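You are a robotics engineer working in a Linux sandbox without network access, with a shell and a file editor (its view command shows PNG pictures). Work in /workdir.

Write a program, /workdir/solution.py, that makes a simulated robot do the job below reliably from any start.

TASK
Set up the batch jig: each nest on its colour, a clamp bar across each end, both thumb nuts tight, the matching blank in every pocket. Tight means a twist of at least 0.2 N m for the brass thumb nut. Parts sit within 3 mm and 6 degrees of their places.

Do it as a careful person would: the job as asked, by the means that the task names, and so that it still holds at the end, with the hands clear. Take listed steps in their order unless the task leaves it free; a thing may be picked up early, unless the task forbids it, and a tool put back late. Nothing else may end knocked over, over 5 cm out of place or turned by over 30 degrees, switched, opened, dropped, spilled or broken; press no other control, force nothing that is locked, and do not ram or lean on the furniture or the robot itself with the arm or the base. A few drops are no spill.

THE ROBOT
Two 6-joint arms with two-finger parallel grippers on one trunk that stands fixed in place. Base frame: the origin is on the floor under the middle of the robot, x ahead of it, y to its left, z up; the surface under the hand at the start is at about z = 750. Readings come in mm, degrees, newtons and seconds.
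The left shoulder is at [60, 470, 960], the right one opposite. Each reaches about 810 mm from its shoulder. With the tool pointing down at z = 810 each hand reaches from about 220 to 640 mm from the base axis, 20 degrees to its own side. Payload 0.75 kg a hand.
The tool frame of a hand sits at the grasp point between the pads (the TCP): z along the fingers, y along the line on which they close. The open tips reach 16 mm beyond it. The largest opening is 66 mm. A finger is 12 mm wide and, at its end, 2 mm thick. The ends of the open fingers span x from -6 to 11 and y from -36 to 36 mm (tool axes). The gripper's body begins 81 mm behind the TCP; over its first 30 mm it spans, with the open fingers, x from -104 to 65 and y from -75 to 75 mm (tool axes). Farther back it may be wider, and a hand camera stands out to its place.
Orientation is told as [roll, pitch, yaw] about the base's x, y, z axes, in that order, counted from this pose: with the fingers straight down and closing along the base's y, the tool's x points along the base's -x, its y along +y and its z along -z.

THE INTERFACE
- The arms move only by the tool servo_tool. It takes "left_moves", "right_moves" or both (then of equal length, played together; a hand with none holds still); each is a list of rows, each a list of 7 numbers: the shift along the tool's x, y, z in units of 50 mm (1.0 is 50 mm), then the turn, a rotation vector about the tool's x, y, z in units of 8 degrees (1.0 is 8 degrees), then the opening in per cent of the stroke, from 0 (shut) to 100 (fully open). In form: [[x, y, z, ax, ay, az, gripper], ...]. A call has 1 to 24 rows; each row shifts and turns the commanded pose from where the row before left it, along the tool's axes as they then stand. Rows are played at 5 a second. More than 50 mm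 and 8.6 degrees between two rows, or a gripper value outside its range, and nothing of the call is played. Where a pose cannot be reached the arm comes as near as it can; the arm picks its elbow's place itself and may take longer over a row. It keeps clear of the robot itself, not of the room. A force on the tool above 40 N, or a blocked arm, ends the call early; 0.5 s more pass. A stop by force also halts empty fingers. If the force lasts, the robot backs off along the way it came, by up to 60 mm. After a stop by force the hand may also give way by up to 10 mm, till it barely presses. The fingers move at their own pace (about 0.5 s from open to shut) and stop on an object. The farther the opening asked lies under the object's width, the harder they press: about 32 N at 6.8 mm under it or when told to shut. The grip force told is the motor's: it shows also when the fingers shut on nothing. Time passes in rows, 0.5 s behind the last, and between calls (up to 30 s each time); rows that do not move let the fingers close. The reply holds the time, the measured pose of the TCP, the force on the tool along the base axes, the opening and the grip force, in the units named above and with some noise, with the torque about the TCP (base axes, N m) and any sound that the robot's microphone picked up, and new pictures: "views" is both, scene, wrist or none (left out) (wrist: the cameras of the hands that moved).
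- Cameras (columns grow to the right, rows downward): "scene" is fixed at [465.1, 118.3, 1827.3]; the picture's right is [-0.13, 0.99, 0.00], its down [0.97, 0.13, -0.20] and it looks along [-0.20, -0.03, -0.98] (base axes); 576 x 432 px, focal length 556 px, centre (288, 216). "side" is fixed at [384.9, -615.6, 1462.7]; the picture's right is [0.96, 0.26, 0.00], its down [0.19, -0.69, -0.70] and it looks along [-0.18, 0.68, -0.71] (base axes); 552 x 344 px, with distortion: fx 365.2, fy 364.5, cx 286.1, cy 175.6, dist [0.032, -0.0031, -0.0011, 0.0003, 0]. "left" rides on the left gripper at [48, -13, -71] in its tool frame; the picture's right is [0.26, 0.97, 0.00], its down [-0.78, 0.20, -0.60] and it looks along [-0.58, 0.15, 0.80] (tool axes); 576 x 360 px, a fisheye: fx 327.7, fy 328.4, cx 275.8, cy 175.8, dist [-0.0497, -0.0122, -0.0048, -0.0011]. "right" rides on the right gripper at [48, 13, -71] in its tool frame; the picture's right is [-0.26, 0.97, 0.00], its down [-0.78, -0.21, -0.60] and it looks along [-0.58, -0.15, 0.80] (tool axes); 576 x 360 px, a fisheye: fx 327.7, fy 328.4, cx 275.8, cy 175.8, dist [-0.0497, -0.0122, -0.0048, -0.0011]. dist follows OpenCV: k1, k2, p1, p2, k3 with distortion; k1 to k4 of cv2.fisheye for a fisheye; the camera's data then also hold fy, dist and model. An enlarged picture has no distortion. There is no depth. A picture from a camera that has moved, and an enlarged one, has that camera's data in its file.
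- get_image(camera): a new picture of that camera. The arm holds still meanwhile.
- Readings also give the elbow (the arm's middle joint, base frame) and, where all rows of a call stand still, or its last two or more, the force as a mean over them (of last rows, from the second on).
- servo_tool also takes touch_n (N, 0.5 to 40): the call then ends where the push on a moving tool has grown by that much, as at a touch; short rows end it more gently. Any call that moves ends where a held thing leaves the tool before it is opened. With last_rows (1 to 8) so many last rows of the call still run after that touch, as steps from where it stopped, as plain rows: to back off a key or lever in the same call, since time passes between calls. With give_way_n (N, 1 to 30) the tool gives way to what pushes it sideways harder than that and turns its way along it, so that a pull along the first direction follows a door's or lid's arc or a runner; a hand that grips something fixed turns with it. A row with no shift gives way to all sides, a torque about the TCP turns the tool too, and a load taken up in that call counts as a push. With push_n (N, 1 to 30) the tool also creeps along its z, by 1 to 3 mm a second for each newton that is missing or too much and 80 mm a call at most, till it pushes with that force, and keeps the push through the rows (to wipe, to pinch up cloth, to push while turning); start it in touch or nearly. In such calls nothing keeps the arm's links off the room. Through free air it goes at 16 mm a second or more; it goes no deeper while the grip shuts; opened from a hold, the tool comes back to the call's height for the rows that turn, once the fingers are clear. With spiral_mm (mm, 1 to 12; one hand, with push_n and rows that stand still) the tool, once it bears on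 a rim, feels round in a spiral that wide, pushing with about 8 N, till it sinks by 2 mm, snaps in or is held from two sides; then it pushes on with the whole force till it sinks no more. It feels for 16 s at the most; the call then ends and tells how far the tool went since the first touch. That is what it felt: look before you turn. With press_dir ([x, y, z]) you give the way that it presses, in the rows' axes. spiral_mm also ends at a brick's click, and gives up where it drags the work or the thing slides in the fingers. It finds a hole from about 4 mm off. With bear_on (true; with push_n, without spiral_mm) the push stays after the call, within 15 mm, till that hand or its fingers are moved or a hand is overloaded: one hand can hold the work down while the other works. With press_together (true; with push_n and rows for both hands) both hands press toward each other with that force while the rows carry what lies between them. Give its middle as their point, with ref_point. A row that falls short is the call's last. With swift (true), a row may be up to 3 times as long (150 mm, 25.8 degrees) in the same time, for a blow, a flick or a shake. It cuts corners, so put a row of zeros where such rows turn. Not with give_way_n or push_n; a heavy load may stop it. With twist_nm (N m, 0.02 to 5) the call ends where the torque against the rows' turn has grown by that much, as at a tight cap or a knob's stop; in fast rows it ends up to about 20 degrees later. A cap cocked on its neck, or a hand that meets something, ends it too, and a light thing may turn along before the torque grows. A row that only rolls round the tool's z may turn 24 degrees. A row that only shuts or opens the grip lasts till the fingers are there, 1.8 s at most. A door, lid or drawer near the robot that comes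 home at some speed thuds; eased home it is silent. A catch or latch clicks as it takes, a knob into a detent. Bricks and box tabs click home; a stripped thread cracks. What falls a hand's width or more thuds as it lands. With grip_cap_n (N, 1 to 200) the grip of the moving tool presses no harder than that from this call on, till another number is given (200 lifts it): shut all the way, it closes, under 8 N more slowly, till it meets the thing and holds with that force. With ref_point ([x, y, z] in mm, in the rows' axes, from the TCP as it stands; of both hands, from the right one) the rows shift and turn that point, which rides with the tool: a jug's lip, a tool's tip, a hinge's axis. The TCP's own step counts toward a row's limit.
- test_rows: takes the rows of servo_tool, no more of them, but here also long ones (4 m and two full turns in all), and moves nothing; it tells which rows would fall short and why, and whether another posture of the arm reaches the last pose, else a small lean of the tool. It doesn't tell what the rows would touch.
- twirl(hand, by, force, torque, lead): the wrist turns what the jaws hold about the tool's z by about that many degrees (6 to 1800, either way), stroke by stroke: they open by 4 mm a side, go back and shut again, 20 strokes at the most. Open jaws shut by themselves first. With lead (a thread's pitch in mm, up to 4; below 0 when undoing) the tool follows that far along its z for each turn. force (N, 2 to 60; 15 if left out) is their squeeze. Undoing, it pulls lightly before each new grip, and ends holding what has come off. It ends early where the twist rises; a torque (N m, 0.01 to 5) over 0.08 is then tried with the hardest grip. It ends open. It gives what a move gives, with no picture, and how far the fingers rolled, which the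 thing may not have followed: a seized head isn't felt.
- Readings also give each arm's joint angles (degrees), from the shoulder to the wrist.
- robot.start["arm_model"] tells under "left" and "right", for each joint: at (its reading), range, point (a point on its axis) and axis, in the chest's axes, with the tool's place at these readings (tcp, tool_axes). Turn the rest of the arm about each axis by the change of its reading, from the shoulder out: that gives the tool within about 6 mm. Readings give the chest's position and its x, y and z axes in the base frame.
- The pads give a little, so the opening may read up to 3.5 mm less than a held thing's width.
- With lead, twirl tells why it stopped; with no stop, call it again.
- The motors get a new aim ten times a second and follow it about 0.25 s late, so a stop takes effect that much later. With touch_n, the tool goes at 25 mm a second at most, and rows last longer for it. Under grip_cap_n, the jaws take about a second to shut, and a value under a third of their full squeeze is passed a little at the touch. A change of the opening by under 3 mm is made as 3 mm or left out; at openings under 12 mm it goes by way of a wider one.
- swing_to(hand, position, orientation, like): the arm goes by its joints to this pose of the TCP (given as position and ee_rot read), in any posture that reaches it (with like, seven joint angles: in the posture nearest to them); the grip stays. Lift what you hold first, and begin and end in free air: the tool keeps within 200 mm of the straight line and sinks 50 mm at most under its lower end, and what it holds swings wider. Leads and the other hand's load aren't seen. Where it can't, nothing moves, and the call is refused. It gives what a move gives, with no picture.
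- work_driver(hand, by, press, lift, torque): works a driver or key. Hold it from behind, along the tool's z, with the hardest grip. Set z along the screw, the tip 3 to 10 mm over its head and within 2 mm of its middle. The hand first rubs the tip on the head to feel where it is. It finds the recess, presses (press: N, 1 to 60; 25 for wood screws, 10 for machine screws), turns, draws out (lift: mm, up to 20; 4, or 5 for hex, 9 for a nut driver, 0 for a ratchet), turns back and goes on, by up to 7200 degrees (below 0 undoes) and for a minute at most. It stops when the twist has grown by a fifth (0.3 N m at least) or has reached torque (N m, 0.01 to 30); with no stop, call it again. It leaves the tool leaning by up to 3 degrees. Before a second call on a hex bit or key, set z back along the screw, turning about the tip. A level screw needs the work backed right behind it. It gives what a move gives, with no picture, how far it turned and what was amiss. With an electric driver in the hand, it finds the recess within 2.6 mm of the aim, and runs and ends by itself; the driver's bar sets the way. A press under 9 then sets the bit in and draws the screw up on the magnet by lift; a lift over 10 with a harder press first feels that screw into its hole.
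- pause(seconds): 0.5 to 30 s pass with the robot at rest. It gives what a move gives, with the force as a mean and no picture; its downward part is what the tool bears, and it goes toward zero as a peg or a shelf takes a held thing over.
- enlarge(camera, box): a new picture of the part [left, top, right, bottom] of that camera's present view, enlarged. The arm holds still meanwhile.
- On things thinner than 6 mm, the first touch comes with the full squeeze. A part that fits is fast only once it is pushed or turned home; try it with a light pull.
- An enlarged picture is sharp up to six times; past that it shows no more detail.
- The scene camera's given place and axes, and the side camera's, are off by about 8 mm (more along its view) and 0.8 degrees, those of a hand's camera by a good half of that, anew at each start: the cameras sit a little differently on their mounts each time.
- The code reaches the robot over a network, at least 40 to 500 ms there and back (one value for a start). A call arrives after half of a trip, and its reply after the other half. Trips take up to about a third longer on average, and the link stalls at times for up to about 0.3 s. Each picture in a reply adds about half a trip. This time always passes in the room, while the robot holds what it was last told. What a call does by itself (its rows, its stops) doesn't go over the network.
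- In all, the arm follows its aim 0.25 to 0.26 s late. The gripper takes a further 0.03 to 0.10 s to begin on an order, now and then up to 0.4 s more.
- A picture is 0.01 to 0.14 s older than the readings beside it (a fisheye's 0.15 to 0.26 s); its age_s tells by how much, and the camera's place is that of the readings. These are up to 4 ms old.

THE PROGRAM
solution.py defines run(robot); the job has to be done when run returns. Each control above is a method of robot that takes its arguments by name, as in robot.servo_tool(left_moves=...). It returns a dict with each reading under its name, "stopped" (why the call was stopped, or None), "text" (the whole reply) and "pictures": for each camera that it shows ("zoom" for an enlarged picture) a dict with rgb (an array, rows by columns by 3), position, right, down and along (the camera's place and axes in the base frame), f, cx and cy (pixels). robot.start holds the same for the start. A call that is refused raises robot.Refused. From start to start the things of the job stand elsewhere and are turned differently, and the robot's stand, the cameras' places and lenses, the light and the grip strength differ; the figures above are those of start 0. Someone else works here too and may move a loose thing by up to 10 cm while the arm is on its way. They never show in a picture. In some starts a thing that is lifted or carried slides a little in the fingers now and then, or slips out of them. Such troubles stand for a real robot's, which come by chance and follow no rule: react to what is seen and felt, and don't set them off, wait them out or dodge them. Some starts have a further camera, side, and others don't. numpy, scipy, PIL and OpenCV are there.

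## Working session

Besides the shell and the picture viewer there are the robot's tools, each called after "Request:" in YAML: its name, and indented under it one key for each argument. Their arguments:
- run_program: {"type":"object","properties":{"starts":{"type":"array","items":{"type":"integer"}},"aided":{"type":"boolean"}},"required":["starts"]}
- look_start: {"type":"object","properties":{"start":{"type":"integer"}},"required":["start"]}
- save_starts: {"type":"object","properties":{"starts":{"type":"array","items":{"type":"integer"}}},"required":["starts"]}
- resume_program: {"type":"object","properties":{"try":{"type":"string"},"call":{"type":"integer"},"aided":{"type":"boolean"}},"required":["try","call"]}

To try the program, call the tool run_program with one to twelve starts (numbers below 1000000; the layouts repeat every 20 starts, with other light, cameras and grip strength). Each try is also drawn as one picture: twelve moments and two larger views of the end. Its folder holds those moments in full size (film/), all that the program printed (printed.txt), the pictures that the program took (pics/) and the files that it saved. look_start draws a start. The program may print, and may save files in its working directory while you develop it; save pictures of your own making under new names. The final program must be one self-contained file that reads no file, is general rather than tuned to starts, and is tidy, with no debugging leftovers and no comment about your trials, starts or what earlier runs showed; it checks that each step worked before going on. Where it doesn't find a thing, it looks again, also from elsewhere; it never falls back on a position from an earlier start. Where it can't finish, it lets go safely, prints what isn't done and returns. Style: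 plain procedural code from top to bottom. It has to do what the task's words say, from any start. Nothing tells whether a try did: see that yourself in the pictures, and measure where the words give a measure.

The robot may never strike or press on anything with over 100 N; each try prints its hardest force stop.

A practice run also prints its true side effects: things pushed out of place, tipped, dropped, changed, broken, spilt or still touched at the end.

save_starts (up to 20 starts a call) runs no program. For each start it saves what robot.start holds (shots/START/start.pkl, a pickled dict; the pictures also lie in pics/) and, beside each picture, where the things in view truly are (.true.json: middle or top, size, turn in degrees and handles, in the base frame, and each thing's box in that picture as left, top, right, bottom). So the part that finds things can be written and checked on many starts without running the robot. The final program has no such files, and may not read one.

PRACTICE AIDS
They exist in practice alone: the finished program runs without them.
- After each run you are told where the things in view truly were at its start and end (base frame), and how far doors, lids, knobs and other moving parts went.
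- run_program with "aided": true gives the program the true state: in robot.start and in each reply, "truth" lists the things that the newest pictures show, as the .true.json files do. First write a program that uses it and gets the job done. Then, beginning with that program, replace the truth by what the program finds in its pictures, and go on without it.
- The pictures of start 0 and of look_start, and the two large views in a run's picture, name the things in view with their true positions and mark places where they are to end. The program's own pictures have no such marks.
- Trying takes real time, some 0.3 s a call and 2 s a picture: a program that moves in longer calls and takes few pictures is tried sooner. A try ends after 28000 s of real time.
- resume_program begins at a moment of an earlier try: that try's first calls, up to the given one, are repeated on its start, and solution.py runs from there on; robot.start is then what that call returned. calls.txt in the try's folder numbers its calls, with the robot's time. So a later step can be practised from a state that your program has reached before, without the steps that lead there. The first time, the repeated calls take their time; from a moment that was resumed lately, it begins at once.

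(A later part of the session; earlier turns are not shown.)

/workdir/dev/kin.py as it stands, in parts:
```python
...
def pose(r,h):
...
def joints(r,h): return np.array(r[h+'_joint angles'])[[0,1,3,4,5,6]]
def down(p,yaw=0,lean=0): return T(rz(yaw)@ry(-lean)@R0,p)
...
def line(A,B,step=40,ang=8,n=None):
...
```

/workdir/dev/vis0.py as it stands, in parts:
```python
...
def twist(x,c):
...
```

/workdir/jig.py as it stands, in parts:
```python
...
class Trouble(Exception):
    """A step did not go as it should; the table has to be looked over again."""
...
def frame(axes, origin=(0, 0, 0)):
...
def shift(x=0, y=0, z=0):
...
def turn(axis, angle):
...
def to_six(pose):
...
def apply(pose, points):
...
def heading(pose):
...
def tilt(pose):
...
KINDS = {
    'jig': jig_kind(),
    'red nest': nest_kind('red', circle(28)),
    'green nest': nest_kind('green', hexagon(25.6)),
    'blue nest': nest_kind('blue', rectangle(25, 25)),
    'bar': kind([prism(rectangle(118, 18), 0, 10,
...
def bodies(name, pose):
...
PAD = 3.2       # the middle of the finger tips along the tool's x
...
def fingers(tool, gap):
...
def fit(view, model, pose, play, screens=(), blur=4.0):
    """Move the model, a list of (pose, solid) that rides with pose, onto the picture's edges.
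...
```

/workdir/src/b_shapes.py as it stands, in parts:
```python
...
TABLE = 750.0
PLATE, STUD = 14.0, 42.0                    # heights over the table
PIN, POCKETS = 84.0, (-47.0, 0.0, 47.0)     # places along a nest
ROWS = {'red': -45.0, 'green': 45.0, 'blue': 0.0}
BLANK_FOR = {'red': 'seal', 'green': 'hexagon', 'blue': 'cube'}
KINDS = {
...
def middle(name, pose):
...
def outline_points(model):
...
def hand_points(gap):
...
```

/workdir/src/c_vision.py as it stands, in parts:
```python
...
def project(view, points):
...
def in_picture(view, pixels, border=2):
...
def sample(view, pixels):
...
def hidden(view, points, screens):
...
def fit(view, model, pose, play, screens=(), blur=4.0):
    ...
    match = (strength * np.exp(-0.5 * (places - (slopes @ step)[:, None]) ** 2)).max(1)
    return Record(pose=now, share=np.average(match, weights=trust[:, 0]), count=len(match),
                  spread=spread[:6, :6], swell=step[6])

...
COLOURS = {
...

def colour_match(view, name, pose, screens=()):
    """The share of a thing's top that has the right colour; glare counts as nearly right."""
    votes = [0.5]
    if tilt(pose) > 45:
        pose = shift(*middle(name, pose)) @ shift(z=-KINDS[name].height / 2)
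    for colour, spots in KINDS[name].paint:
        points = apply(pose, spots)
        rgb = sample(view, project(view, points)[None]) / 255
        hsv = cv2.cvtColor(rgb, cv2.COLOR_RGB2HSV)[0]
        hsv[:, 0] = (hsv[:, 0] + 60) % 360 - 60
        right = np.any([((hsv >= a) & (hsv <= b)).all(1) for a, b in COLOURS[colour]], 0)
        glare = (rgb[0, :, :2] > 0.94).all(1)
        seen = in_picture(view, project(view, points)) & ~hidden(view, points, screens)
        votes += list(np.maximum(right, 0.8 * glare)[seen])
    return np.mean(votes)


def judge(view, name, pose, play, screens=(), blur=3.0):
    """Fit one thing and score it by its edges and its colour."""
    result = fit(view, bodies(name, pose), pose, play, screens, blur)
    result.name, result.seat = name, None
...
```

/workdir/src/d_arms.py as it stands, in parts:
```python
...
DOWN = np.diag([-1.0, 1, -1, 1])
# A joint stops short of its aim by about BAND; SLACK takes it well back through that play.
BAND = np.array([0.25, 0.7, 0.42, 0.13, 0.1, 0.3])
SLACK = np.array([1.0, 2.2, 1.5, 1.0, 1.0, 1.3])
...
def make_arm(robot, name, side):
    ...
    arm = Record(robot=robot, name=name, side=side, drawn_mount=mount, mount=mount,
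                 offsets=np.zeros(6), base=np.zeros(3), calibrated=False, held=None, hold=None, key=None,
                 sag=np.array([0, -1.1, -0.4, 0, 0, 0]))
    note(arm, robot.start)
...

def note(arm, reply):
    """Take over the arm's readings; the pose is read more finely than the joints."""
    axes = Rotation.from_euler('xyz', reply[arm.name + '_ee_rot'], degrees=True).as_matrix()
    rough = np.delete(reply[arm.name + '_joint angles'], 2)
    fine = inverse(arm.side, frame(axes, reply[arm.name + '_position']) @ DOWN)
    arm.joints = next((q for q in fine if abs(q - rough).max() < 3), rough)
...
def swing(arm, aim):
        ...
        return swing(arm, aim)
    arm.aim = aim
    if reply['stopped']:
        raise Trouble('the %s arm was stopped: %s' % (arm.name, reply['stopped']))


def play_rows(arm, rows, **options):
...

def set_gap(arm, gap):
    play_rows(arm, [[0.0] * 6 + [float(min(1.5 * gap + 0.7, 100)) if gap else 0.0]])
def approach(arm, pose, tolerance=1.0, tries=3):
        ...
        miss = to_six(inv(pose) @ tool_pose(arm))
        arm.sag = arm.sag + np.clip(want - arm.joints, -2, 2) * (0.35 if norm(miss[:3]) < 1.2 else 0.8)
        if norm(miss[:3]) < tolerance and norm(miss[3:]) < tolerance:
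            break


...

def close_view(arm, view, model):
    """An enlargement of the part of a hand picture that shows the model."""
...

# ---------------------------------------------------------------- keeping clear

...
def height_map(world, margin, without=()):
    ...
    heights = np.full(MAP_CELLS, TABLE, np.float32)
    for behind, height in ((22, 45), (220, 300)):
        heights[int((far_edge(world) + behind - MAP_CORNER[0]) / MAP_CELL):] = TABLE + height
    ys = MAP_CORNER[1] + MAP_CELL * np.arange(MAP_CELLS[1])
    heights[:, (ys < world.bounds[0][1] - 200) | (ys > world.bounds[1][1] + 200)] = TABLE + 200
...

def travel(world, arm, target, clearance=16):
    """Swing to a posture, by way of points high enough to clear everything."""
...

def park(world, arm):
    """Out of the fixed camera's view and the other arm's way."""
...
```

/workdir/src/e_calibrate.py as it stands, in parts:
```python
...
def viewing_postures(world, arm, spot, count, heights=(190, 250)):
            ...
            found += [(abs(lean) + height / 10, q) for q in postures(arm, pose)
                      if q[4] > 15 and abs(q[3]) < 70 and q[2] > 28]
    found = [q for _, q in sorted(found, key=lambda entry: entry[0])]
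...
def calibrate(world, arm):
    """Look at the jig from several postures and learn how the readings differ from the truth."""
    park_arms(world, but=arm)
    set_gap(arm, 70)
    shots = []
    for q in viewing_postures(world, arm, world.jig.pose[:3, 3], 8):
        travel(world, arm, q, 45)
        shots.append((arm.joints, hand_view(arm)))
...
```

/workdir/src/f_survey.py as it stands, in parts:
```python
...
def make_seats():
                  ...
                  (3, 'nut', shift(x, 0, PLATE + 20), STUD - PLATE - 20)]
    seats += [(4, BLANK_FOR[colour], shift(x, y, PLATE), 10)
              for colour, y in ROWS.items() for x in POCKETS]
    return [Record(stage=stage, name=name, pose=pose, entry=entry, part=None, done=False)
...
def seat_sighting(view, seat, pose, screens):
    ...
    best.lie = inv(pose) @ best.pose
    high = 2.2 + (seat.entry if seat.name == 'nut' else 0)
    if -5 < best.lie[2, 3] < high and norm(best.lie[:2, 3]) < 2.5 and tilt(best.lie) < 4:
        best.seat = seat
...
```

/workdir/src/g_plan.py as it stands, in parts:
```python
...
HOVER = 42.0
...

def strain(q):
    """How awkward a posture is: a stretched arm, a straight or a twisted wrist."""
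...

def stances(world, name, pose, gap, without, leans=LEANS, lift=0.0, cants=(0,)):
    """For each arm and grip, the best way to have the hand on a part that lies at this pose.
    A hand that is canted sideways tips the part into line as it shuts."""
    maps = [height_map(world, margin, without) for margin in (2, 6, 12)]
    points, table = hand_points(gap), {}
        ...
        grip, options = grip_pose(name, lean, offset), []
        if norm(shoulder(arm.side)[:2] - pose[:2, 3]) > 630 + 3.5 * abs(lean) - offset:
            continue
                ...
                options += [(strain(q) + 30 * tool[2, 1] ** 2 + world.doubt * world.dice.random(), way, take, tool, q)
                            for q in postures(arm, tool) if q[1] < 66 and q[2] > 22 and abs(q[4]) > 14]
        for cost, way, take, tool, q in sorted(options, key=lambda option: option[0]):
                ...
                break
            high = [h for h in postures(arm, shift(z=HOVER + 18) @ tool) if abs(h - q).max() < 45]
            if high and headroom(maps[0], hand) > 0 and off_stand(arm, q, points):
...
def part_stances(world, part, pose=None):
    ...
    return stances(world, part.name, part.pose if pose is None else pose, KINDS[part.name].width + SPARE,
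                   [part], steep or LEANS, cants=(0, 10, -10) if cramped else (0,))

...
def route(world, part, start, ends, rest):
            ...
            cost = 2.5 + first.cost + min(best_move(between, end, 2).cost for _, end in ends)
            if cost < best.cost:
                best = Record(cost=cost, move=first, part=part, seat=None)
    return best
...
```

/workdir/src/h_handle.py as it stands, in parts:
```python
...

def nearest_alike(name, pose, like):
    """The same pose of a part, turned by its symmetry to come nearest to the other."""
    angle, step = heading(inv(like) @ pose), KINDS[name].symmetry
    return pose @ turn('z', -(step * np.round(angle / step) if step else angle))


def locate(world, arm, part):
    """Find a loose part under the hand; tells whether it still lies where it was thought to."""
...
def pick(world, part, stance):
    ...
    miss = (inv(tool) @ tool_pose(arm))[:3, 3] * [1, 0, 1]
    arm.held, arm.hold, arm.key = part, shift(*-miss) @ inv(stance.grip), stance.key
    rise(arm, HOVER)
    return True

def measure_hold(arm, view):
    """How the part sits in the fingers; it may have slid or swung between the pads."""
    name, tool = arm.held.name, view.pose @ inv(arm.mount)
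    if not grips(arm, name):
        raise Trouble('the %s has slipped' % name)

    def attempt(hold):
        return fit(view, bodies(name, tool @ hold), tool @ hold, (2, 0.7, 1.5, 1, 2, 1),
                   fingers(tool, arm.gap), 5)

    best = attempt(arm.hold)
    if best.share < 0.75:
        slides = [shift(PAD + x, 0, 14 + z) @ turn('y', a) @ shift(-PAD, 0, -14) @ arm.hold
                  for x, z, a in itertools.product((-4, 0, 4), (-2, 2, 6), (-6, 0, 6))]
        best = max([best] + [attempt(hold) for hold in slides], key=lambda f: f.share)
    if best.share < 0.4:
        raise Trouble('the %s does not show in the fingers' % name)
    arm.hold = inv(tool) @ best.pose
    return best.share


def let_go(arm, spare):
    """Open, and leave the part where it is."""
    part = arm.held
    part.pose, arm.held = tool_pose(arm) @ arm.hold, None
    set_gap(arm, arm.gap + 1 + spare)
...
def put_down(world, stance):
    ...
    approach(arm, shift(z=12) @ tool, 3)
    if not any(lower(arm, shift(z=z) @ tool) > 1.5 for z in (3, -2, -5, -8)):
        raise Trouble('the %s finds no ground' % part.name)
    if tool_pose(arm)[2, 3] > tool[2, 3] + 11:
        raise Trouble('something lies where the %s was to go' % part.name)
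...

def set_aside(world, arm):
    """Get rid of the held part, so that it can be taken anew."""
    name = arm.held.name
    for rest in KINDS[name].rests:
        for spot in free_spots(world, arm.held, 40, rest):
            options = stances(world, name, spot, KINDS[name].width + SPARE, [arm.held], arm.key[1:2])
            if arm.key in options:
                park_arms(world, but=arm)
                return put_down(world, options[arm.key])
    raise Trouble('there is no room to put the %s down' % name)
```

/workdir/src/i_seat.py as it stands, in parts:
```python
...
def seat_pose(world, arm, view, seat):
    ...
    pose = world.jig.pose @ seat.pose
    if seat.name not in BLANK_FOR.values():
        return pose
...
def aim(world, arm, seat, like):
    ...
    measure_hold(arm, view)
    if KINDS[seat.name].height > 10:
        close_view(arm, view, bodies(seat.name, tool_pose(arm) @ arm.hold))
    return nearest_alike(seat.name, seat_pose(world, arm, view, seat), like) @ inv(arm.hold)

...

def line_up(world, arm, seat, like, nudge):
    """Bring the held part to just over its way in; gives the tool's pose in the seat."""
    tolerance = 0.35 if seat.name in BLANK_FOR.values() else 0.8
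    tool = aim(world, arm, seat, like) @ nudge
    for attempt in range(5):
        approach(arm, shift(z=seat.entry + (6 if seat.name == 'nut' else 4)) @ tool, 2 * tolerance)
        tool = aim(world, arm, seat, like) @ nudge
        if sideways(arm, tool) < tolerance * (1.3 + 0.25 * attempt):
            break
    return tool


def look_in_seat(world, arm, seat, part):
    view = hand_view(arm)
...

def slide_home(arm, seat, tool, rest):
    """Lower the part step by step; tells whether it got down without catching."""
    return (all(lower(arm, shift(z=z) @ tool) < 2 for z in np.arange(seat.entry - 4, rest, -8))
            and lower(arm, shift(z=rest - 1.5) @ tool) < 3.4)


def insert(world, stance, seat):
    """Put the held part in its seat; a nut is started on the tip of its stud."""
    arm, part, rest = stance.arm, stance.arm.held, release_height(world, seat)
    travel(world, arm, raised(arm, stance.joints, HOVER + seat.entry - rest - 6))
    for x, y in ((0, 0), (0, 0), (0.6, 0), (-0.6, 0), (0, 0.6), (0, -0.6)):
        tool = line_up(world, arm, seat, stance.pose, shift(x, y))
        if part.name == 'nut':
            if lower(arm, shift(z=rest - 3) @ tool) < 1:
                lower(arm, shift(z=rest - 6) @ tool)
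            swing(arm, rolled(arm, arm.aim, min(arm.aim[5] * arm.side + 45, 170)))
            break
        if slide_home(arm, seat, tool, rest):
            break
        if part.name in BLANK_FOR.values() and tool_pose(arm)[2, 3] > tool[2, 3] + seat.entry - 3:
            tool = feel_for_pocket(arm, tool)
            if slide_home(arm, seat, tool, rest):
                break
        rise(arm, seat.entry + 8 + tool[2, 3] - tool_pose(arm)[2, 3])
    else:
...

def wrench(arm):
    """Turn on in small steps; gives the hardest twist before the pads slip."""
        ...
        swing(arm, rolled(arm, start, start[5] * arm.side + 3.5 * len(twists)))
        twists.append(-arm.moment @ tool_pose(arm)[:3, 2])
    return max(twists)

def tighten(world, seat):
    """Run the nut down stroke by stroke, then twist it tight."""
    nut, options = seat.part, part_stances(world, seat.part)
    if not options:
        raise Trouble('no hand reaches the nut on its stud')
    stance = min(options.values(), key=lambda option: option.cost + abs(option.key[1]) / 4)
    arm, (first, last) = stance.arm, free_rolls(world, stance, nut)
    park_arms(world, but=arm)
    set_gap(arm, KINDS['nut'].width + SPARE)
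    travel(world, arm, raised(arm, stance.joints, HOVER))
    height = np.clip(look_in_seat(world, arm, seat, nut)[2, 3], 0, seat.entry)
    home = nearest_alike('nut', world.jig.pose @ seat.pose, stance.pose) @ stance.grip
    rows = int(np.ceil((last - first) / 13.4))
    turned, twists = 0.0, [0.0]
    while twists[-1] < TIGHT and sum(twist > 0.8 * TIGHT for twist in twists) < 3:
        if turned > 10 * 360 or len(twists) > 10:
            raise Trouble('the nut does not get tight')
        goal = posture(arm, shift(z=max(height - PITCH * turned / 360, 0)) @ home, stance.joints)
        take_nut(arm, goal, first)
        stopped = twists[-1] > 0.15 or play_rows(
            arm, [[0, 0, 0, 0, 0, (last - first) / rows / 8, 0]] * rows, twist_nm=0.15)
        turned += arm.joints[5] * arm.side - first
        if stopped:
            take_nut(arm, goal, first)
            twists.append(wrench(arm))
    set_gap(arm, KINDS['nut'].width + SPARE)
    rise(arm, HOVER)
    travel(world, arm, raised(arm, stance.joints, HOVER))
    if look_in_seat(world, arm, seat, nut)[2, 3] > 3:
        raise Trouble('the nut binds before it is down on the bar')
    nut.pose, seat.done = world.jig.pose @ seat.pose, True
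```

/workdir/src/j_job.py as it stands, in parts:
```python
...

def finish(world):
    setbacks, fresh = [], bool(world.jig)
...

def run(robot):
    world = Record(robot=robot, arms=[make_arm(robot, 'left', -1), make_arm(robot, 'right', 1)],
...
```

```bash
cd /workdir; cat > tools/an43.py <<'E'
# hold measurement variants
from dv import *
import re,os
if not os.path.exists('view/holds.pkl'):
    D=[]
    for run in sorted(glob.glob('runs/029*')+glob.glob('runs/030*')):
        k=0;cnt={}
        for l in open(run+'/log.txt'):
            if re.search(r'^ *\d+ +[\d.]+ insert  ',l): k=0; anchor=None; touched=False
            if 'lower ->' in l: touched=True
            m=re.match(r' *(\d+).*measure_hold -> .*tilt (\d+)',l)
            if m and not touched:
                k+=1
                if k>3: continue
                n=int(m[1]); v,w,arm,t=load_view(run.split('/')[-1],n)
                if k==1: anchor=arm.hold; cnt[arm.held.name]=cnt.get(arm.held.name,0)+1
                if cnt[arm.held.name]>4: continue
                v.rgb=v.rgb.astype(np.float16)
                D.append(Record(run=run,n=n,k=k,name=arm.held.name,view=v,tool=v.pose@inv(arm.mount),gap=arm.gap,anchor=anchor,tilt=int(m[2])))
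    pickle.dump(D,open('view/holds.pkl','wb'))
D=pickle.load(open('view/holds.pkl','rb'))
for d in D: d.view.rgb=d.view.rgb.astype(np.float32)
def attempt(d,hold,play,blur): return fit(d.view,bodies(d.name,d.tool@hold),d.tool@hold,play,fingers(d.tool,d.gap),blur)
def slide(x,z,a): return shift(PAD+x,0,14+z)@turn('y',a)@shift(-PAD,0,-14)
if __name__=='__main__':
    print(len(D))
    for play,blur in (((2,.7,1.5,1,2,1),5),((1.5,.5,1.2,.8,1.2,.8),5),((1.5,.5,1.2,.8,1.2,.8),3)):
        print(play,blur)
        for name in KINDS:
            R=[]
            for d in D:
                if d.name==name:
                    f=attempt(d,d.anchor,play,blur); c=to_six(inv(d.tool)@f.pose@inv(d.anchor)); c[:3]=(inv(d.tool)@f.pose-d.anchor)[:3,3]
                    R.append(np.r_[c,f.share,f.count,tilt(f.pose)-d.tilt])
            if R: R=np.array(R); print('  %-10s'%name,len(R),'mean',R.mean(0)[:6],'sd',R.std(0)[:6],'max',abs(R).max(0)[[0,2,4,8]],'share',np.percentile(R[:,6],[0,10,50]))
E
python tools/an43.py
```

```text
326
(2, 0.7, 1.5, 1, 2, 1) 5
  red nest   31 mean [ 0.21  0.01 -0.36  0.26  0.04  0.01] sd [0.2  0.07 0.31 0.2  0.2  0.23] max [0.65 1.02 0.43 0.76] share [0.75 0.77 0.81]
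  green nest 21 mean [ 0.06  0.1  -0.15 -0.08 -0.03  0.02] sd [0.24 0.09 0.25 0.27 0.17 0.2 ] max [0.5  0.64 0.25 0.89] share [0.76 0.83 0.87]
  blue nest  23 mean [ 0.15  0.1  -0.24  0.14 -0.09  0.04] sd [0.35 0.13 0.27 0.46 0.24 0.18] max [0.84 0.92 0.58 1.58] share [0.84 0.85 0.88]
  bar        35 mean [ 0.24  0.04 -0.64 -0.05  0.2   0.14] sd [0.43 0.3  0.79 0.77 0.87 0.39] max [1.24 2.27 4.41 2.09] share [0.71 0.74 0.81]
  nut        33 mean [ 0.12 -0.02  0.09 -0.06  0.13  0.01] sd [0.39 0.15 1.22 0.4  0.64 0.18] max [0.9  2.88 1.72 1.68] share [0.64 0.67 0.77]
  seal       85 mean [-0.21  0.08  0.43 -0.03  0.02  0.12] sd [0.49 0.32 1.38 0.78 1.04 0.39] max [1.4  4.05 4.26 3.54] share [0.61 0.73 0.82]
  hexagon    50 mean [ 0.02  0.01  0.05 -0.12  0.34  0.02] sd [0.69 0.27 0.92 0.68 1.28 0.51] max [2.06 1.71 3.86 4.55] share [0.63 0.68 0.75]
  cube       48 mean [ 0.11 -0.11 -0.55  0.14 -0.14 -0.13] sd [0.54 0.41 0.87 1.   1.59 0.57] max [1.51 2.52 4.69 5.16] share [0.36 0.73 0.85]
(1.5, 0.5, 1.2, 0.8, 1.2, 0.8) 5
  red nest   31 mean [ 0.21  0.01 -0.36  0.25  0.04  0.01] sd [0.2  0.07 0.31 0.19 0.2  0.23] max [0.66 1.01 0.43 0.74] share [0.75 0.77 0.81]
  green nest 21 mean [ 0.06  0.1  -0.16 -0.09 -0.03  0.02] sd [0.24 0.08 0.24 0.25 0.18 0.19] max [0.5  0.64 0.26 0.89] share [0.76 0.83 0.87]
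  blue nest  23 mean [ 0.15  0.1  -0.23  0.13 -0.09  0.04] sd [0.35 0.13 0.27 0.42 0.24 0.17] max [0.84 0.92 0.59 1.44] share [0.84 0.85 0.88]
  bar        35 mean [ 0.23  0.04 -0.63 -0.07  0.18  0.14] sd [0.41 0.29 0.77 0.66 0.84 0.39] max [1.23 2.22 4.31 1.84] share [0.71 0.74 0.8 ]
  nut        33 mean [ 0.11 -0.02  0.09 -0.07  0.12  0.02] sd [0.38 0.14 1.2  0.37 0.63 0.12] max [0.87 2.85 1.66 1.67] share [0.64 0.68 0.77]
  seal       85 mean [-0.16  0.09  0.35 -0.08  0.02  0.05] sd [0.47 0.27 1.31 0.64 0.82 0.28] max [1.38 4.01 2.47 3.33] share [0.61 0.74 0.82]
  hexagon    50 mean [ 0.03  0.01  0.02 -0.09  0.28 -0.01] sd [0.65 0.26 0.84 0.66 1.23 0.48] max [1.99 1.66 3.74 4.43] share [0.63 0.68 0.75]
  cube       48 mean [ 0.1  -0.14 -0.46  0.21 -0.09 -0.04] sd [0.52 0.43 0.83 0.97 1.42 0.55] max [1.89 2.29 4.56 5.32] share [0.36 0.73 0.85]
(1.5, 0.5, 1.2, 0.8, 1.2, 0.8) 3
  red nest   31 mean [ 0.21  0.01 -0.36  0.25  0.03  0.01] sd [0.19 0.07 0.31 0.19 0.2  0.23] max [0.66 1.   0.42 0.77] share [0.75 0.77 0.81]
  green nest 21 mean [ 0.06  0.1  -0.16 -0.08 -0.03  0.02] sd [0.24 0.08 0.25 0.25 0.18 0.19] max [0.5  0.64 0.26 0.88] share [0.76 0.83 0.87]
  blue nest  23 mean [ 0.15  0.1  -0.23  0.14 -0.09  0.04] sd [0.35 0.13 0.26 0.43 0.24 0.17] max [0.85 0.92 0.57 1.46] share [0.84 0.85 0.88]
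  bar        35 mean [ 0.19  0.06 -0.63 -0.14  0.07  0.11] sd [0.39 0.27 0.78 0.56 0.44 0.46] max [0.98 2.25 0.97 2.29] share [0.61 0.74 0.8 ]
  nut        33 mean [ 0.12 -0.02  0.09 -0.06  0.12  0.02] sd [0.38 0.14 1.2  0.38 0.62 0.13] max [0.85 2.85 1.65 1.67] share [0.64 0.67 0.77]
  seal       85 mean [-0.16  0.09  0.36 -0.07  0.02  0.06] sd [0.47 0.27 1.31 0.65 0.82 0.27] max [1.37 4.22 2.52 3.28] share [0.61 0.73 0.82]
  hexagon    50 mean [ 0.   -0.03  0.03 -0.    0.24  0.06] sd [0.6  0.29 0.82 0.67 1.21 0.71] max [1.69 1.65 3.7  4.4 ] share [0.58 0.67 0.75]
  cube       48 mean [ 0.19 -0.1  -0.46  0.13  0.17 -0.08] sd [0.4  0.38 0.82 0.98 1.1  0.52] max [1.   2.32 2.39 2.67] share [0.43 0.72 0.83]
```

```bash
cd /workdir; cat > tools/an44.py <<'E'
from an43 import *
rng=np.random.default_rng(0)
TIGHT_=(1,.4,1.5,.5,.5,.5); WIDE=(2,.5,2,.7,3,.7)
def both(d,anchor):
    h0=attempt(d,anchor,TIGHT_,4)
    alts=[attempt(d,slide(x,z,a)@anchor,WIDE,4) for x,z,a in itertools.product((-3,3),(0,5),(-7,0,7))] if h0.share<.8 else []
    return h0,alts
out=[]
for i,d in enumerate(D):
    if d.k==3: continue
    h0,alts=both(d,d.anchor); ref=h0.pose
    out.append((d.name,d.run,d.n,0,None,ref,h0,alts))
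    for j in range(1):
        s=np.array([rng.normal()*1.5,rng.uniform(2,8),rng.normal()*5*(rng.random()<.5)])
        if KINDS[d.name].height<20: s[1]/=2; s[2]/=2
        h0,alts=both(d,inv(slide(*s))@d.anchor)
        out.append((d.name,d.run,d.n,1,s,ref,h0,alts))
pickle.dump(out,open('view/an44.pkl','wb'))
E
cd /workdir; time PYTHONPATH=tools python tools/an44.py; cat > tools/an45.py <<'E'
from dv import *
out=pickle.load(open('view/an44.pkl','rb'))
def err(name,ref,f):
    e=inv(ref)@f.pose; return norm(e[:2,3]),abs(e[2,3]),tilt(e)
for label_,ev,margin in [('share',lambda f,h:f.share,m) for m in (.06,.1,.15)]+[('count',lambda f,h:f.count/h.count*(f.share-.3),m) for m in (.06,.1,.15)]+[('min',lambda f,h:min(1,f.count/h.count)*(f.share-.3),m) for m in (.06,.1,.15)]:
    res={0:[],1:[]}
    for name,run,n,slid,s,ref,h0,alts in out:
        b=max(alts,key=lambda f:ev(f,h0),default=h0)
        if ev(b,h0)<ev(h0,h0)+margin: b=h0
        res[slid].append(err(name,ref,b)+(b is not h0,))
    a,b=np.array(res[0]),np.array(res[1])
    print(label_,margin,'false switch',int(a[:,3].sum()),'of',len(a),'bad',int(((a[:,0]>1.5)|(a[:,2]>4)).sum()),'| slid: switch',int(b[:,3].sum()),'xy>1.5',int((b[:,0]>1.5).sum()),'xy>3',int((b[:,0]>3).sum()),'z>3',int((b[:,1]>3).sum()),'tilt>4',int((b[:,2]>4).sum()))
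print(np.percentile([h.share for n,r,k,s,_,_,h,_ in out if not s],[0,2,10,50]))
E
python tools/an45.py
```

```text
Traceback (most recent call last):
  File "/workdir/tools/an44.py", line 1, in <module>
    from an43 import *
  File "/workdir/tools/an43.py", line 2, in <module>
    from dv import *
  File "/workdir/tools/dv.py", line 3, in <module>
    import jig as J
  File "/workdir/jig.py", line 10, in <module>
    import cv2
ModuleNotFoundError: No module named 'cv2'

real	0m0.092s
user	0m0.089s
sys	0m0.000s
Traceback (most recent call last):
  File "/workdir/tools/an45.py", line 2, in <module>
    out=pickle.load(open('view/an44.pkl','rb'))
                    ~~~~^^^^^^^^^^^^^^^^^^^^^^
FileNotFoundError: [Errno 2] No such file or directory: 'view/an44.pkl'
```

```bash
cd /workdir; time python tools/an44.py; python tools/an45.py
```

```text
share 0.06 false switch 3 of 244 bad 2 | slid: switch 87 xy>1.5 6 xy>3 3 z>3 1 tilt>4 5
share 0.1 false switch 3 of 244 bad 2 | slid: switch 84 xy>1.5 6 xy>3 3 z>3 1 tilt>4 6
share 0.15 false switch 1 of 244 bad 1 | slid: switch 78 xy>1.5 9 xy>3 4 z>3 1 tilt>4 8
count 0.06 false switch 5 of 244 bad 3 | slid: switch 87 xy>1.5 7 xy>3 4 z>3 0 tilt>4 6
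count 0.1 false switch 4 of 244 bad 3 | slid: switch 85 xy>1.5 7 xy>3 4 z>3 0 tilt>4 7
count 0.15 false switch 2 of 244 bad 1 | slid: switch 76 xy>1.5 9 xy>3 4 z>3 1 tilt>4 8
min 0.06 false switch 3 of 244 bad 2 | slid: switch 87 xy>1.5 5 xy>3 3 z>3 1 tilt>4 4
min 0.1 false switch 3 of 244 bad 2 | slid: switch 84 xy>1.5 5 xy>3 3 z>3 1 tilt>4 5
min 0.15 false switch 0 of 244 bad 0 | slid: switch 75 xy>1.5 8 xy>3 3 z>3 1 tilt>4 7
[0.5  0.66 0.72 0.81]
real	0m43.136s
user	0m42.604s
sys	0m0.436s
```

```bash
cd /workdir; cp -r src dev/src_before_031; cat > /tmp/ed1.py <<'E'
import sys; sys.path.insert(0,'/workdir/tools')
from ed import *
# vision
between('c_vision.py','def colour_match(','def judge(','''def colour_match(view, name, pose, screens=()):
    """The share of a thing's top that has the right colour; glare counts as nearly right.
    A quarter of the top has to be in view."""
    votes, count = [], 0
    if tilt(pose) > 45:
        pose = shift(*middle(name, pose)) @ shift(z=-KINDS[name].height / 2)
    for colour, spots in KINDS[name].paint:
        points = apply(pose, spots)
        rgb = sample(view, project(view, points)[None]) / 255
        hsv = cv2.cvtColor(rgb, cv2.COLOR_RGB2HSV)[0]
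        hsv[:, 0] = (hsv[:, 0] + 60) % 360 - 60
        right = np.any([((hsv >= a) & (hsv <= b)).all(1) for a, b in COLOURS[colour]], 0)
        glare = (rgb[0, :, :2] > 0.94).all(1)
        seen = in_picture(view, project(view, points)) & ~hidden(view, points, screens)
        votes += list(np.maximum(right, 0.8 * glare)[seen])
        count += len(points)
    return (sum(votes) + 0.5) / (max(len(votes), count / 4) + 1)


''')
sub('c_vision.py',"spread=spread[:6, :6], swell=step[6])","spread=spread[:6, :6])")
sub('c_vision.py','''    return Record(pose=now, share=np.average(match, weights=trust[:, 0]), count=len(match),
                  spread=spread[:6, :6])''','''    return Record(pose=now, share=np.average(match, weights=trust[:, 0]), count=len(match), spread=spread[:6, :6])''')
# arms
sub('d_arms.py','''# A joint stops short of its aim by about BAND; SLACK takes it well back through that play.
''','''# A joint hangs off its aim by about SAG and stops short of it by about BAND; SLACK takes it
# well back through that play.
SAG = np.array([0, -1.15, -0.55, 0, 0, 0])
''')
sub('d_arms.py','''offsets=np.zeros(6), base=np.zeros(3), calibrated=False, held=None, hold=None, key=None,
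                 sag=np.array([0, -1.1, -0.4, 0, 0, 0]))''','''offsets=np.zeros(6), base=np.zeros(3), calibrated=False, sag=SAG,
                 held=None, hold=None, taken=None, origin=None)''')
sub('d_arms.py','''    note(arm, reply)
    return reply
''','''    note(arm, reply)
    if reply['stopped']:
        arm.aim = arm.joints
    return reply
''')
sub('d_arms.py','''    arm.aim = aim
    if reply['stopped']:
        raise Trouble('the %s arm was stopped: %s' % (arm.name, reply['stopped']))
''','''    if reply['stopped']:
        raise Trouble('the %s arm was %s' % (arm.name, reply['stopped']))
    arm.aim = aim
''')
sub('d_arms.py','''def set_gap(''','''def glide(arm, way):
    """Go through a list of postures, one row for each, with the fingers shut."""
    poses = [forward(arm.side, q) for q in [arm.aim] + [q + arm.sag for q in way]]
    rows = [[*(to_six(inv(a) @ b) / np.repeat([50, 8], 3)).tolist(), 0.0] for a, b in zip(poses, poses[1:])]
    for k in range(0, len(rows), 24):
        if stopped := play_rows(arm, rows[k:k + 24]):
            raise Trouble('the %s arm was %s' % (arm.name, stopped))
    arm.aim = way[-1] + arm.sag


def set_gap(''')
sub('d_arms.py','''        arm.sag = arm.sag + np.clip(want - arm.joints, -2, 2) * (0.35 if norm(miss[:3]) < 1.2 else 0.8)
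        if norm(miss[:3]) < tolerance and norm(miss[3:]) < tolerance:
            break
''','''        arm.sag = np.clip(arm.sag + (want - arm.joints) * (0.35 if norm(miss[:3]) < 1.2 else 0.8), SAG - 1, SAG + 1)
        if norm(miss[:3]) < tolerance and norm(miss[3:]) < tolerance:
            break
    if norm(miss[:3]) > 6:
        raise Trouble('something is in the way of the %s hand' % arm.name)
''')
between('d_arms.py','def close_view(','# ---------------------------------------------------------------- keeping clear','')
sub('d_arms.py','''    for behind, height in ((22, 45), (220, 300)):
        heights[int((far_edge(world) + behind - MAP_CORNER[0]) / MAP_CELL):] = TABLE + height
''','''    for behind, height in ((22, 25), (32, 45), (220, 300)):
        heights[int((far_edge(world) + behind + 10 * world.doubt - MAP_CORNER[0]) / MAP_CELL):] = TABLE + height
''')
between('d_arms.py','def travel(','def park(','''def level_way(arm, first, last):
    """Postures, a small step apart, that take a part straight and level from one posture to
    the other; none if the arm cannot follow that line."""
    start, end = tool_pose(arm, first), tool_pose(arm, last)
    for spin in heading(end @ inv(start)) + np.array([0, 360, -360]):
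        shares = np.linspace(0, 1, 2 + int(max(norm((end - start)[:3, 3]) / 24, abs(spin) / 7)))
        way = [first]
        for share in shares[1:]:
            pose = frame((turn('z', share * spin) @ start)[:3, :3], (start + share * (end - start))[:3, 3])
            way += [q for q in postures(arm, pose) if abs(q - way[-1]).max() < 22][:1]
        if len(way) == len(shares) and abs(way[-1] - last).max() < 30:
            return way[1:]
    return []


def travel(world, arm, target, clearance=16):
    """Go to a posture, by way of points high enough to clear everything. A part is carried
    slowly and level where that can be done, so that it lands well if it slips."""
    heights = height_map(world, 14, [arm.held])
    points = hand_points(arm.gap)
    if arm.held:
        points = np.vstack([points, outline_points(bodies(arm.held.name, arm.hold))])
    for up, over in sorted(itertools.product((0, 15, 30, 50, 90, 140, 200), repeat=2), key=sum):
        first, last = raised(arm, arm.joints, up), raised(arm, target, over)
        way = level_way(arm, first, last) if arm.held else []
        steps = [first, *way, last] if way else np.linspace(first, last, 3 + int(abs(first - last).max() / 4))
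        if all(headroom(heights, apply(tool_pose(arm, q), points)) > clearance for q in steps):
            break
    if up:
        rise(arm, up)
    if len(way) > 2:
        glide(arm, way)
    for q in [last, target] if over else [target]:
        swing(arm, q + arm.sag)


''')
# calibration
sub('e_calibrate.py','''                      if q[4] > 15 and abs(q[3]) < 70 and q[2] > 28]''','''                      if q[1] > -25 and 28 < q[2] < 140 and abs(q[3]) < 70 and q[4] > 15
                      and world.dice.random() >= min(world.doubt, 0.5)]''')
sub('f_survey.py','''            park_arms(world, but=arm)
            travel(world, arm, q, 45)
''','''            park_arms(world, but=arm)
            if not arm.held:
                set_gap(arm, 70)
            travel(world, arm, q, 45)
''')
sub('f_survey.py','''    high = 2.2 + (seat.entry if seat.name == 'nut' else 0)
    if -5 < best.lie[2, 3] < high and norm(best.lie[:2, 3]) < 2.5 and tilt(best.lie) < 4:''','''    high = {'nut': seat.entry + 4}.get(seat.name, 6.5 if seat.name in BLANKS else 3)
    if -5 < best.lie[2, 3] < high and norm(best.lie[:2, 3]) < 2.7 and tilt(best.lie) < 5.5:''')
sub('b_shapes.py',"""BLANK_FOR = {'red': 'seal', 'green': 'hexagon', 'blue': 'cube'}""","""BLANKS = {'seal': 'red', 'hexagon': 'green', 'cube': 'blue'}""")
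sub('f_survey.py','''    seats += [(4, BLANK_FOR[colour], shift(x, y, PLATE), 10)
              for colour, y in ROWS.items() for x in POCKETS]''','''    seats += [(4, name, shift(x, ROWS[colour], PLATE), 10) for name, colour in BLANKS.items() for x in POCKETS]''')
for f in ('i_seat.py','j_job.py'): sub(f,'BLANK_FOR.values()','BLANKS',n=0)
# plan
sub('g_plan.py','''def stances(world, name, pose, gap, without, leans=LEANS, lift=0.0, cants=(0,)):
    """For each arm and grip, the best way to have the hand on a part that lies at this pose.
    A hand that is canted sideways tips the part into line as it shuts."""
    maps = [height_map(world, margin, without) for margin in (2, 6, 12)]''','''def stances(world, name, pose, gap, without, leans=LEANS, lift=0.0, cants=(0,), spare=0):
    """For each arm and grip, the best way to have the hand on a part that lies at this pose,
    or within spare of it. A hand that is canted sideways tips the part into line as it shuts."""
    maps = [height_map(world, margin, without) for margin in (2 + spare, 6, 12)]''')
sub('g_plan.py',"> 630 + 3.5 * abs(lean) - offset:","> 630 + 3.5 * abs(lean) - offset - spare:")
sub('g_plan.py',"if q[1] < 66 and q[2] > 22 and abs(q[4]) > 14]","if q[1] < 66 - spare / 2 and q[2] > 22 + spare and abs(q[4]) > 14 + spare]")
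sub('g_plan.py',"postures(arm, shift(z=HOVER + 18) @ tool)","postures(arm, shift(z=HOVER + 18 + 5 * spare) @ tool)")
sub('g_plan.py',"""[part], steep or LEANS, cants=(0, 10, -10) if cramped else (0,))""","""[part], steep or LEANS, cants=(0, 10, -10) if cramped else (0,), spare=0 if pose is None else 3)""")
sub('g_plan.py','''        if (body[:, :2] > low).all() and (body[:, :2] < high).all() and headroom(heights, body) > 0 \\
''','''        if (body[:, :2] > low).all() and (body[:, :2] < high).all() and headroom(heights, body) > 0 \\
''')
sub('g_plan.py','''            if cost < best.cost:
                best = Record(cost=cost, move=first, part=part, seat=None)''','''            if cost < best.cost and norm(to_six(inv(part.pose) @ nearest_alike(part.name, spot, part.pose))) > 12:
                best = Record(cost=cost, move=first, part=part, seat=None)''')
between('h_handle.py','def nearest_alike(','def locate(','')
sub('g_plan.py','def strain(q):','''def nearest_alike(name, pose, like):
    """The same pose of a part, turned by its symmetry to come nearest to the other."""
    angle, step = heading(inv(like) @ pose), KINDS[name].symmetry
    return pose @ turn('z', -(step * np.round(angle / step) if step else angle))


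def strain(q):''')
# handle
sub('h_handle.py','''    arm.held, arm.hold, arm.key = part, shift(*-miss) @ inv(stance.grip), stance.key
''','''    arm.held, arm.origin = part, stance
    arm.hold = arm.taken = shift(*-miss) @ inv(stance.grip)
''')
between('h_handle.py','def measure_hold(','def let_go(','''def measure_hold(arm, view):
    """How the part sits in the fingers. It has slid or swung between the pads only if that
    explains the picture clearly better than the way it was taken."""
    name, tool = arm.held.name, view.pose @ inv(arm.mount)
    if not grips(arm, name):
        raise Trouble('the %s has slipped' % name)

    def attempt(hold, play):
        return fit(view, bodies(name, tool @ hold), tool @ hold, play, fingers(tool, arm.gap))

    best = attempt(arm.taken, (1, 0.4, 1.5, 0.5, 0.5, 0.5))
    if best.share < 0.8:
        slides = [attempt(shift(PAD + x, 0, 14 + z) @ turn('y', a) @ shift(-PAD, 0, -14) @ arm.taken,
                          (2, 0.5, 2, 0.7, 3, 0.7))
                  for x, z, a in itertools.product((-3, 3), (-3, 1, 5), (-7, 0, 7))]
        gains = [min(1, f.count / (best.count + 1)) * (f.share - 0.3) - (best.share - 0.3) for f in slides]
        if max(gains) > 0.15:
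            best = slides[np.argmax(gains)]
            arm.taken = inv(tool) @ best.pose
    if best.share < 0.4:
        raise Trouble('the %s does not show in the fingers' % name)
    arm.hold = inv(tool) @ best.pose


''')
sub('h_handle.py','''    if not any(lower(arm, shift(z=z) @ tool) > 1.5 for z in (3, -2, -5, -8)):
        raise Trouble('the %s finds no ground' % part.name)
''','''    for z in (3, -2, -5):
        if lower(arm, shift(z=z) @ tool) > 1.5:
            break
''')
between('h_handle.py','def set_aside(',None,'''def set_aside(world, arm):
    """Get rid of the held part, so that it can be taken anew; failing a better spot, where it was."""
    name, key = arm.held.name, arm.origin.key
    options = (stances(world, name, spot, KINDS[name].width + SPARE, [arm.held], key[1:2]).get(key)
               for rest in KINDS[name].rests for spot in free_spots(world, arm.held, 40, rest))
    park_arms(world, but=arm)
    put_down(world, next(filter(None, options), arm.origin))


''')
# seat
sub('i_seat.py','''    if KINDS[seat.name].height > 10:
        close_view(arm, view, bodies(seat.name, tool_pose(arm) @ arm.hold))
''','')
between('i_seat.py','def line_up(','def look_in_seat(','''def line_up(world, arm, seat, like, nudge):
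    """Bring the held part to just over its way in; gives the tool's pose in the seat."""
    tolerance = 0.7 if seat.name in BLANKS else 1.0
    tool = aim(world, arm, seat, like) @ nudge
    for attempt in range(4):
        approach(arm, shift(z=seat.entry + (6 if seat.name == 'nut' else 4.5)) @ tool, 1.5 * tolerance)
        tool = aim(world, arm, seat, like) @ nudge
        if sideways(arm, tool) < tolerance * (1 + 0.3 * attempt):
            break
    return tool


''')
between('i_seat.py','def slide_home(','def insert(','''def slide_home(arm, seat, tool, rest):
    """Lower the part step by step; tells whether it got down without catching."""
    steps = np.arange(seat.entry - 4, rest, -4 if seat.name in BLANKS else -8)
    return all(lower(arm, shift(z=z) @ tool) < 2.7 for z in steps) and lower(arm, shift(z=rest - 1.5) @ tool) < 5.2


def twist_home(arm):
    """A seal sits tight in its pocket: press it down while it is turned to and fro."""
    up = tool_pose(arm)[2, :3]
    rows = [[0, 0, 0, *(way * up / 2).tolist(), 0] for way in (1, 1, -1, -1, -1, -1, 1, 1) * 2]
    play_rows(arm, rows, push_n=14, press_dir=(-up).tolist(), ref_point=middle('seal', arm.hold).tolist())


def push_in(arm, seat, tool):
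    """Bring a blank to the bottom of its pocket; tells whether it got there."""
    if not slide_home(arm, seat, tool, 0) and lower(arm, shift(z=2) @ tool) > 4.5:
        tool = feel_for_pocket(arm, tool)
    if seat.name == 'seal' and tool_pose(arm)[2, 3] < tool[2, 3] + 8.5:
        twist_home(arm)
    return lower(arm, shift(z=-1.5) @ shift(*(tool_pose(arm) - tool)[:2, 3]) @ tool) < 5.2


''')
between('i_seat.py','    for x, y in ((0, 0), (0, 0), (0.6, 0)','        rise(arm, seat.entry + 8','''    for x, y in ((0, 0), (0, 0), (0.6, 0.3), (-0.6, -0.3)):
        tool = line_up(world, arm, seat, stance.pose, shift(x, y))
        if part.name == 'nut':
            if lower(arm, shift(z=rest - 3) @ tool) < 1:
                lower(arm, shift(z=rest - 6) @ tool)
            swing(arm, rolled(arm, arm.aim, min(arm.aim[5] * arm.side + 45, 170)))
            break
        if push_in(arm, seat, tool) if part.name in BLANKS else slide_home(arm, seat, tool, rest):
            break
''')
between('i_seat.py','def tighten(',None,'''def tighten(world, seat):
    """Run the nut down stroke by stroke, then twist it tight. A hand that has to lean to reach
    the nut rubs on it as it rolls, so more twist is needed to tell that the nut is down."""
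    nut = seat.part
    options = stances(world, 'nut', nut.pose, KINDS['nut'].width + SPARE, [nut], range(-21, 22, 3))
    if not options:
        raise Trouble('no hand reaches the nut on its stud')
    stance = min(options.values(), key=lambda option: option.cost + abs(option.key[1]) / 4)
    arm, (first, last) = stance.arm, free_rolls(world, stance, nut)
    park_arms(world, but=arm)
    set_gap(arm, KINDS['nut'].width + SPARE)
    travel(world, arm, raised(arm, stance.joints, HOVER))
    height = np.clip(look_in_seat(world, arm, seat, nut)[2, 3], 0, seat.entry)
    home = nearest_alike('nut', world.jig.pose @ seat.pose, stance.pose) @ stance.grip
    count, snug = int(np.ceil((last - first) / 13.4)), 0.15 + abs(stance.key[1]) / 150
    turned, twists = 0.0, [0.0]
    while twists[-1] < TIGHT and sum(twist > 0.8 * TIGHT for twist in twists) < 3:
        if turned > 10 * 360 or len(twists) > 12:
            raise Trouble('the nut does not get tight')
        goal = posture(arm, shift(z=max(height - PITCH * turned / 360, 0)) @ home, stance.joints)
        if twists[-1] < 0.15:
            take_nut(arm, goal, first)
            stopped = play_rows(arm, [[0, 0, 0, 0, 0, (last - first) / count / 8, 0]] * count, twist_nm=snug)
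            turned += arm.joints[5] * arm.side - first
            if not stopped and twist(arm) < snug + 0.05:
                continue
        take_nut(arm, goal, (first + last) / 2 - 15)
        twists.append(wrench(arm))
    set_gap(arm, KINDS['nut'].width + SPARE)
    rise(arm, HOVER)
    travel(world, arm, raised(arm, stance.joints, HOVER))
    if look_in_seat(world, arm, seat, nut)[2, 3] > 4.7:
        raise Trouble('the nut binds before it is down on the bar')
    nut.pose, seat.done = world.jig.pose @ seat.pose, True


''')
sub('i_seat.py',"sum(twist > 0.8 * TIGHT for twist in twists)","sum(t > 0.8 * TIGHT for t in twists)")
sub('i_seat.py','''def wrench(arm):''','''def twist(arm):
    return -arm.moment @ tool_pose(arm)[:3, 2]


def wrench(arm):''')
sub('i_seat.py',"twists.append(-arm.moment @ tool_pose(arm)[:3, 2])","twists.append(twist(arm))")
between('j_job.py','def finish(','def run(','''def tidy_up(world, *steps):
    for step in steps:
        try:
            step(world)
        except Trouble as reason:
            print('While tidying up:', reason)


def finish(world):
    setbacks, fresh = [], bool(world.jig)
    while setbacks.count(sum(seat.done for seat in world.seats)) < 6 and len(setbacks) < 20:
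        try:
            if not fresh:
                tidy_up(world, clear_hands, empty_hands, clear_hands)
                survey(world)
            empty_hands(world)
            work(world)
            inspect(world)
            break
        except Trouble as reason:
            print('Looking again:', reason)
            setbacks.append(sum(seat.done for seat in world.seats))
            world.doubt, fresh = min(0.3 * setbacks.count(setbacks[-1]), 1.5), False
    tidy_up(world, clear_hands, empty_hands, park_arms)
    undone = [seat.name for seat in world.seats if not seat.done]
    print('Not done: ' + ', '.join(undone) if undone else 'The jig is set up.')


''')
E
python /tmp/ed1.py && grep -n "BLANK_FOR\|arm.key\|close_view" src/*.py; python tools/build.py; python tools/an19.py
```

```text
100 13s 22 b~R8/0:0.0 b~R8/0:0.0 n>R29/0:2.1 c~R0/0:0.0 s~R0/0:0.0 c~R0/0:0.0 s~R-8/0:0.0
101 13s 20 b~R0/0:0.0 b~R0/0:0.0 h>L-29/0:2.3 h~R0/0:0.0 s>R23/0:1.7 s~R0/0:0.0
102 15s 23 b~R0/0:0.0 b~R0/0:0.0 n~R0/0:0.0 h~R16/0:0.3 s>L23/0:2.3 h~R0/0:0.0 c~R0/0:0.0 s~R0/0:0.0
103 15s 21 b~R-16/0:0.1 b~R-16/0:0.1 n~R-8/0:0.0 h~R-8/0:0.0 c~R0/0:0.0
104 9s 18 b~R0/0:0.0 n~R-8/0:0.0 h>R-29/0:2.1 c>R-23/0:1.7 h>R-16/0:1.8
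105 4s 5 G>L-29/70:12.8 B>L-29/0:2.0 TROUBLE no bar can be found and brought to its place
106 13s 23 b~R0/0:0.0 b>R-23/22:2.5 n~R0/0:0.0 h~R0/0:0.0 c~R29/0:0.6 s>R23/0:1.7 h~R0/0:0.0 c~R0/0:0.0 h~R0/0:0.0 s>R29/0:2.4
107 9s 19 b~R0/0:0.0 n>R35/0:2.6 c>R-23/0:1.7 h~R-8/0:0.0 c~R-8/0:0.0 s>R23/0:1.6
108 13s 23 b~R16/22:0.8 b~R16/22:0.6 n~R0/0:0.0 h>L-29/0:2.8 c~R0/0:0.0 h~R0/0:0.0 c~R0/0:0.0 s~R16/0:0.1
109 20s 25 b~R0/0:0.0 b~L35/40:1.4 b~R-8/22:0.2 b~L35/40:1.4 n>R29/0:1.7 n~R8/0:0.0 s~R0/0:0.0 h~R0/0:0.0 h~R0/0:0.0 s~R0/0:0.0
110 9s 18 b~R0/0:0.1 n~R0/0:0.0 c>R-23/0:1.7 h>R-16/0:1.8
111 11s 22 G>L-29/0:1.9 b~R16/40:1.4 n~R0/0:0.0 h>R23/0:2.4 c>R-23/0:1.7 h~R0/0:0.0 h~R0/0:0.0 h>L16/0:1.6 c~R0/0:0.0 c~R0/0:0.0
112 8s 17 b~R0/0:0.1 n>R8/0:1.9 s>R35/0:2.7 h>L23/0:1.6
113 11s 21 b~R-16/0:0.4 n~R-8/0:0.0 c>R-23/0:1.7 c~R0/0:0.0 h>L23/0:2.1 h~R0/0:0.0 c~R0/0:0.3
114 12s 20 b~R0/0c:0.9 n~R-8/0:0.0 c>L-8/0c:1.4 h~R0/0:0.0 c~R0/0:0.0
115 14s 22 b~R-16/22:0.4 b~R-16/22:0.4 n~R-16/0:0.1 h~R0/0:0.0 s>L23/0:1.7 h~R0/0:0.0 c~R0/0:0.0 s>L35/0:3.2
116 9s 19 b~R0/0:0.0 b~R-8/22:0.5 n>R29/0:2.1 h>L23/0:2.0 c~R0/0:0.0
117 5s 17 h~R-8/0:0.0
118 14s 22 b~R0/0:0.0 b~R0/0:0.0 h~R-8/0:0.0 h~R0/0:0.0 s>R23/0:1.6 c~R-8/0:0.0 s~R0/0:0.0
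119 9s 17 G>L40/24:6.0 b~R23/40:3.0 n>R35/0:2.4 h>R35/0:4.0 h>R16/0:3.1 h>R23/0:4.0 c>R-16/0:1.7
234.94738651156814 393
```

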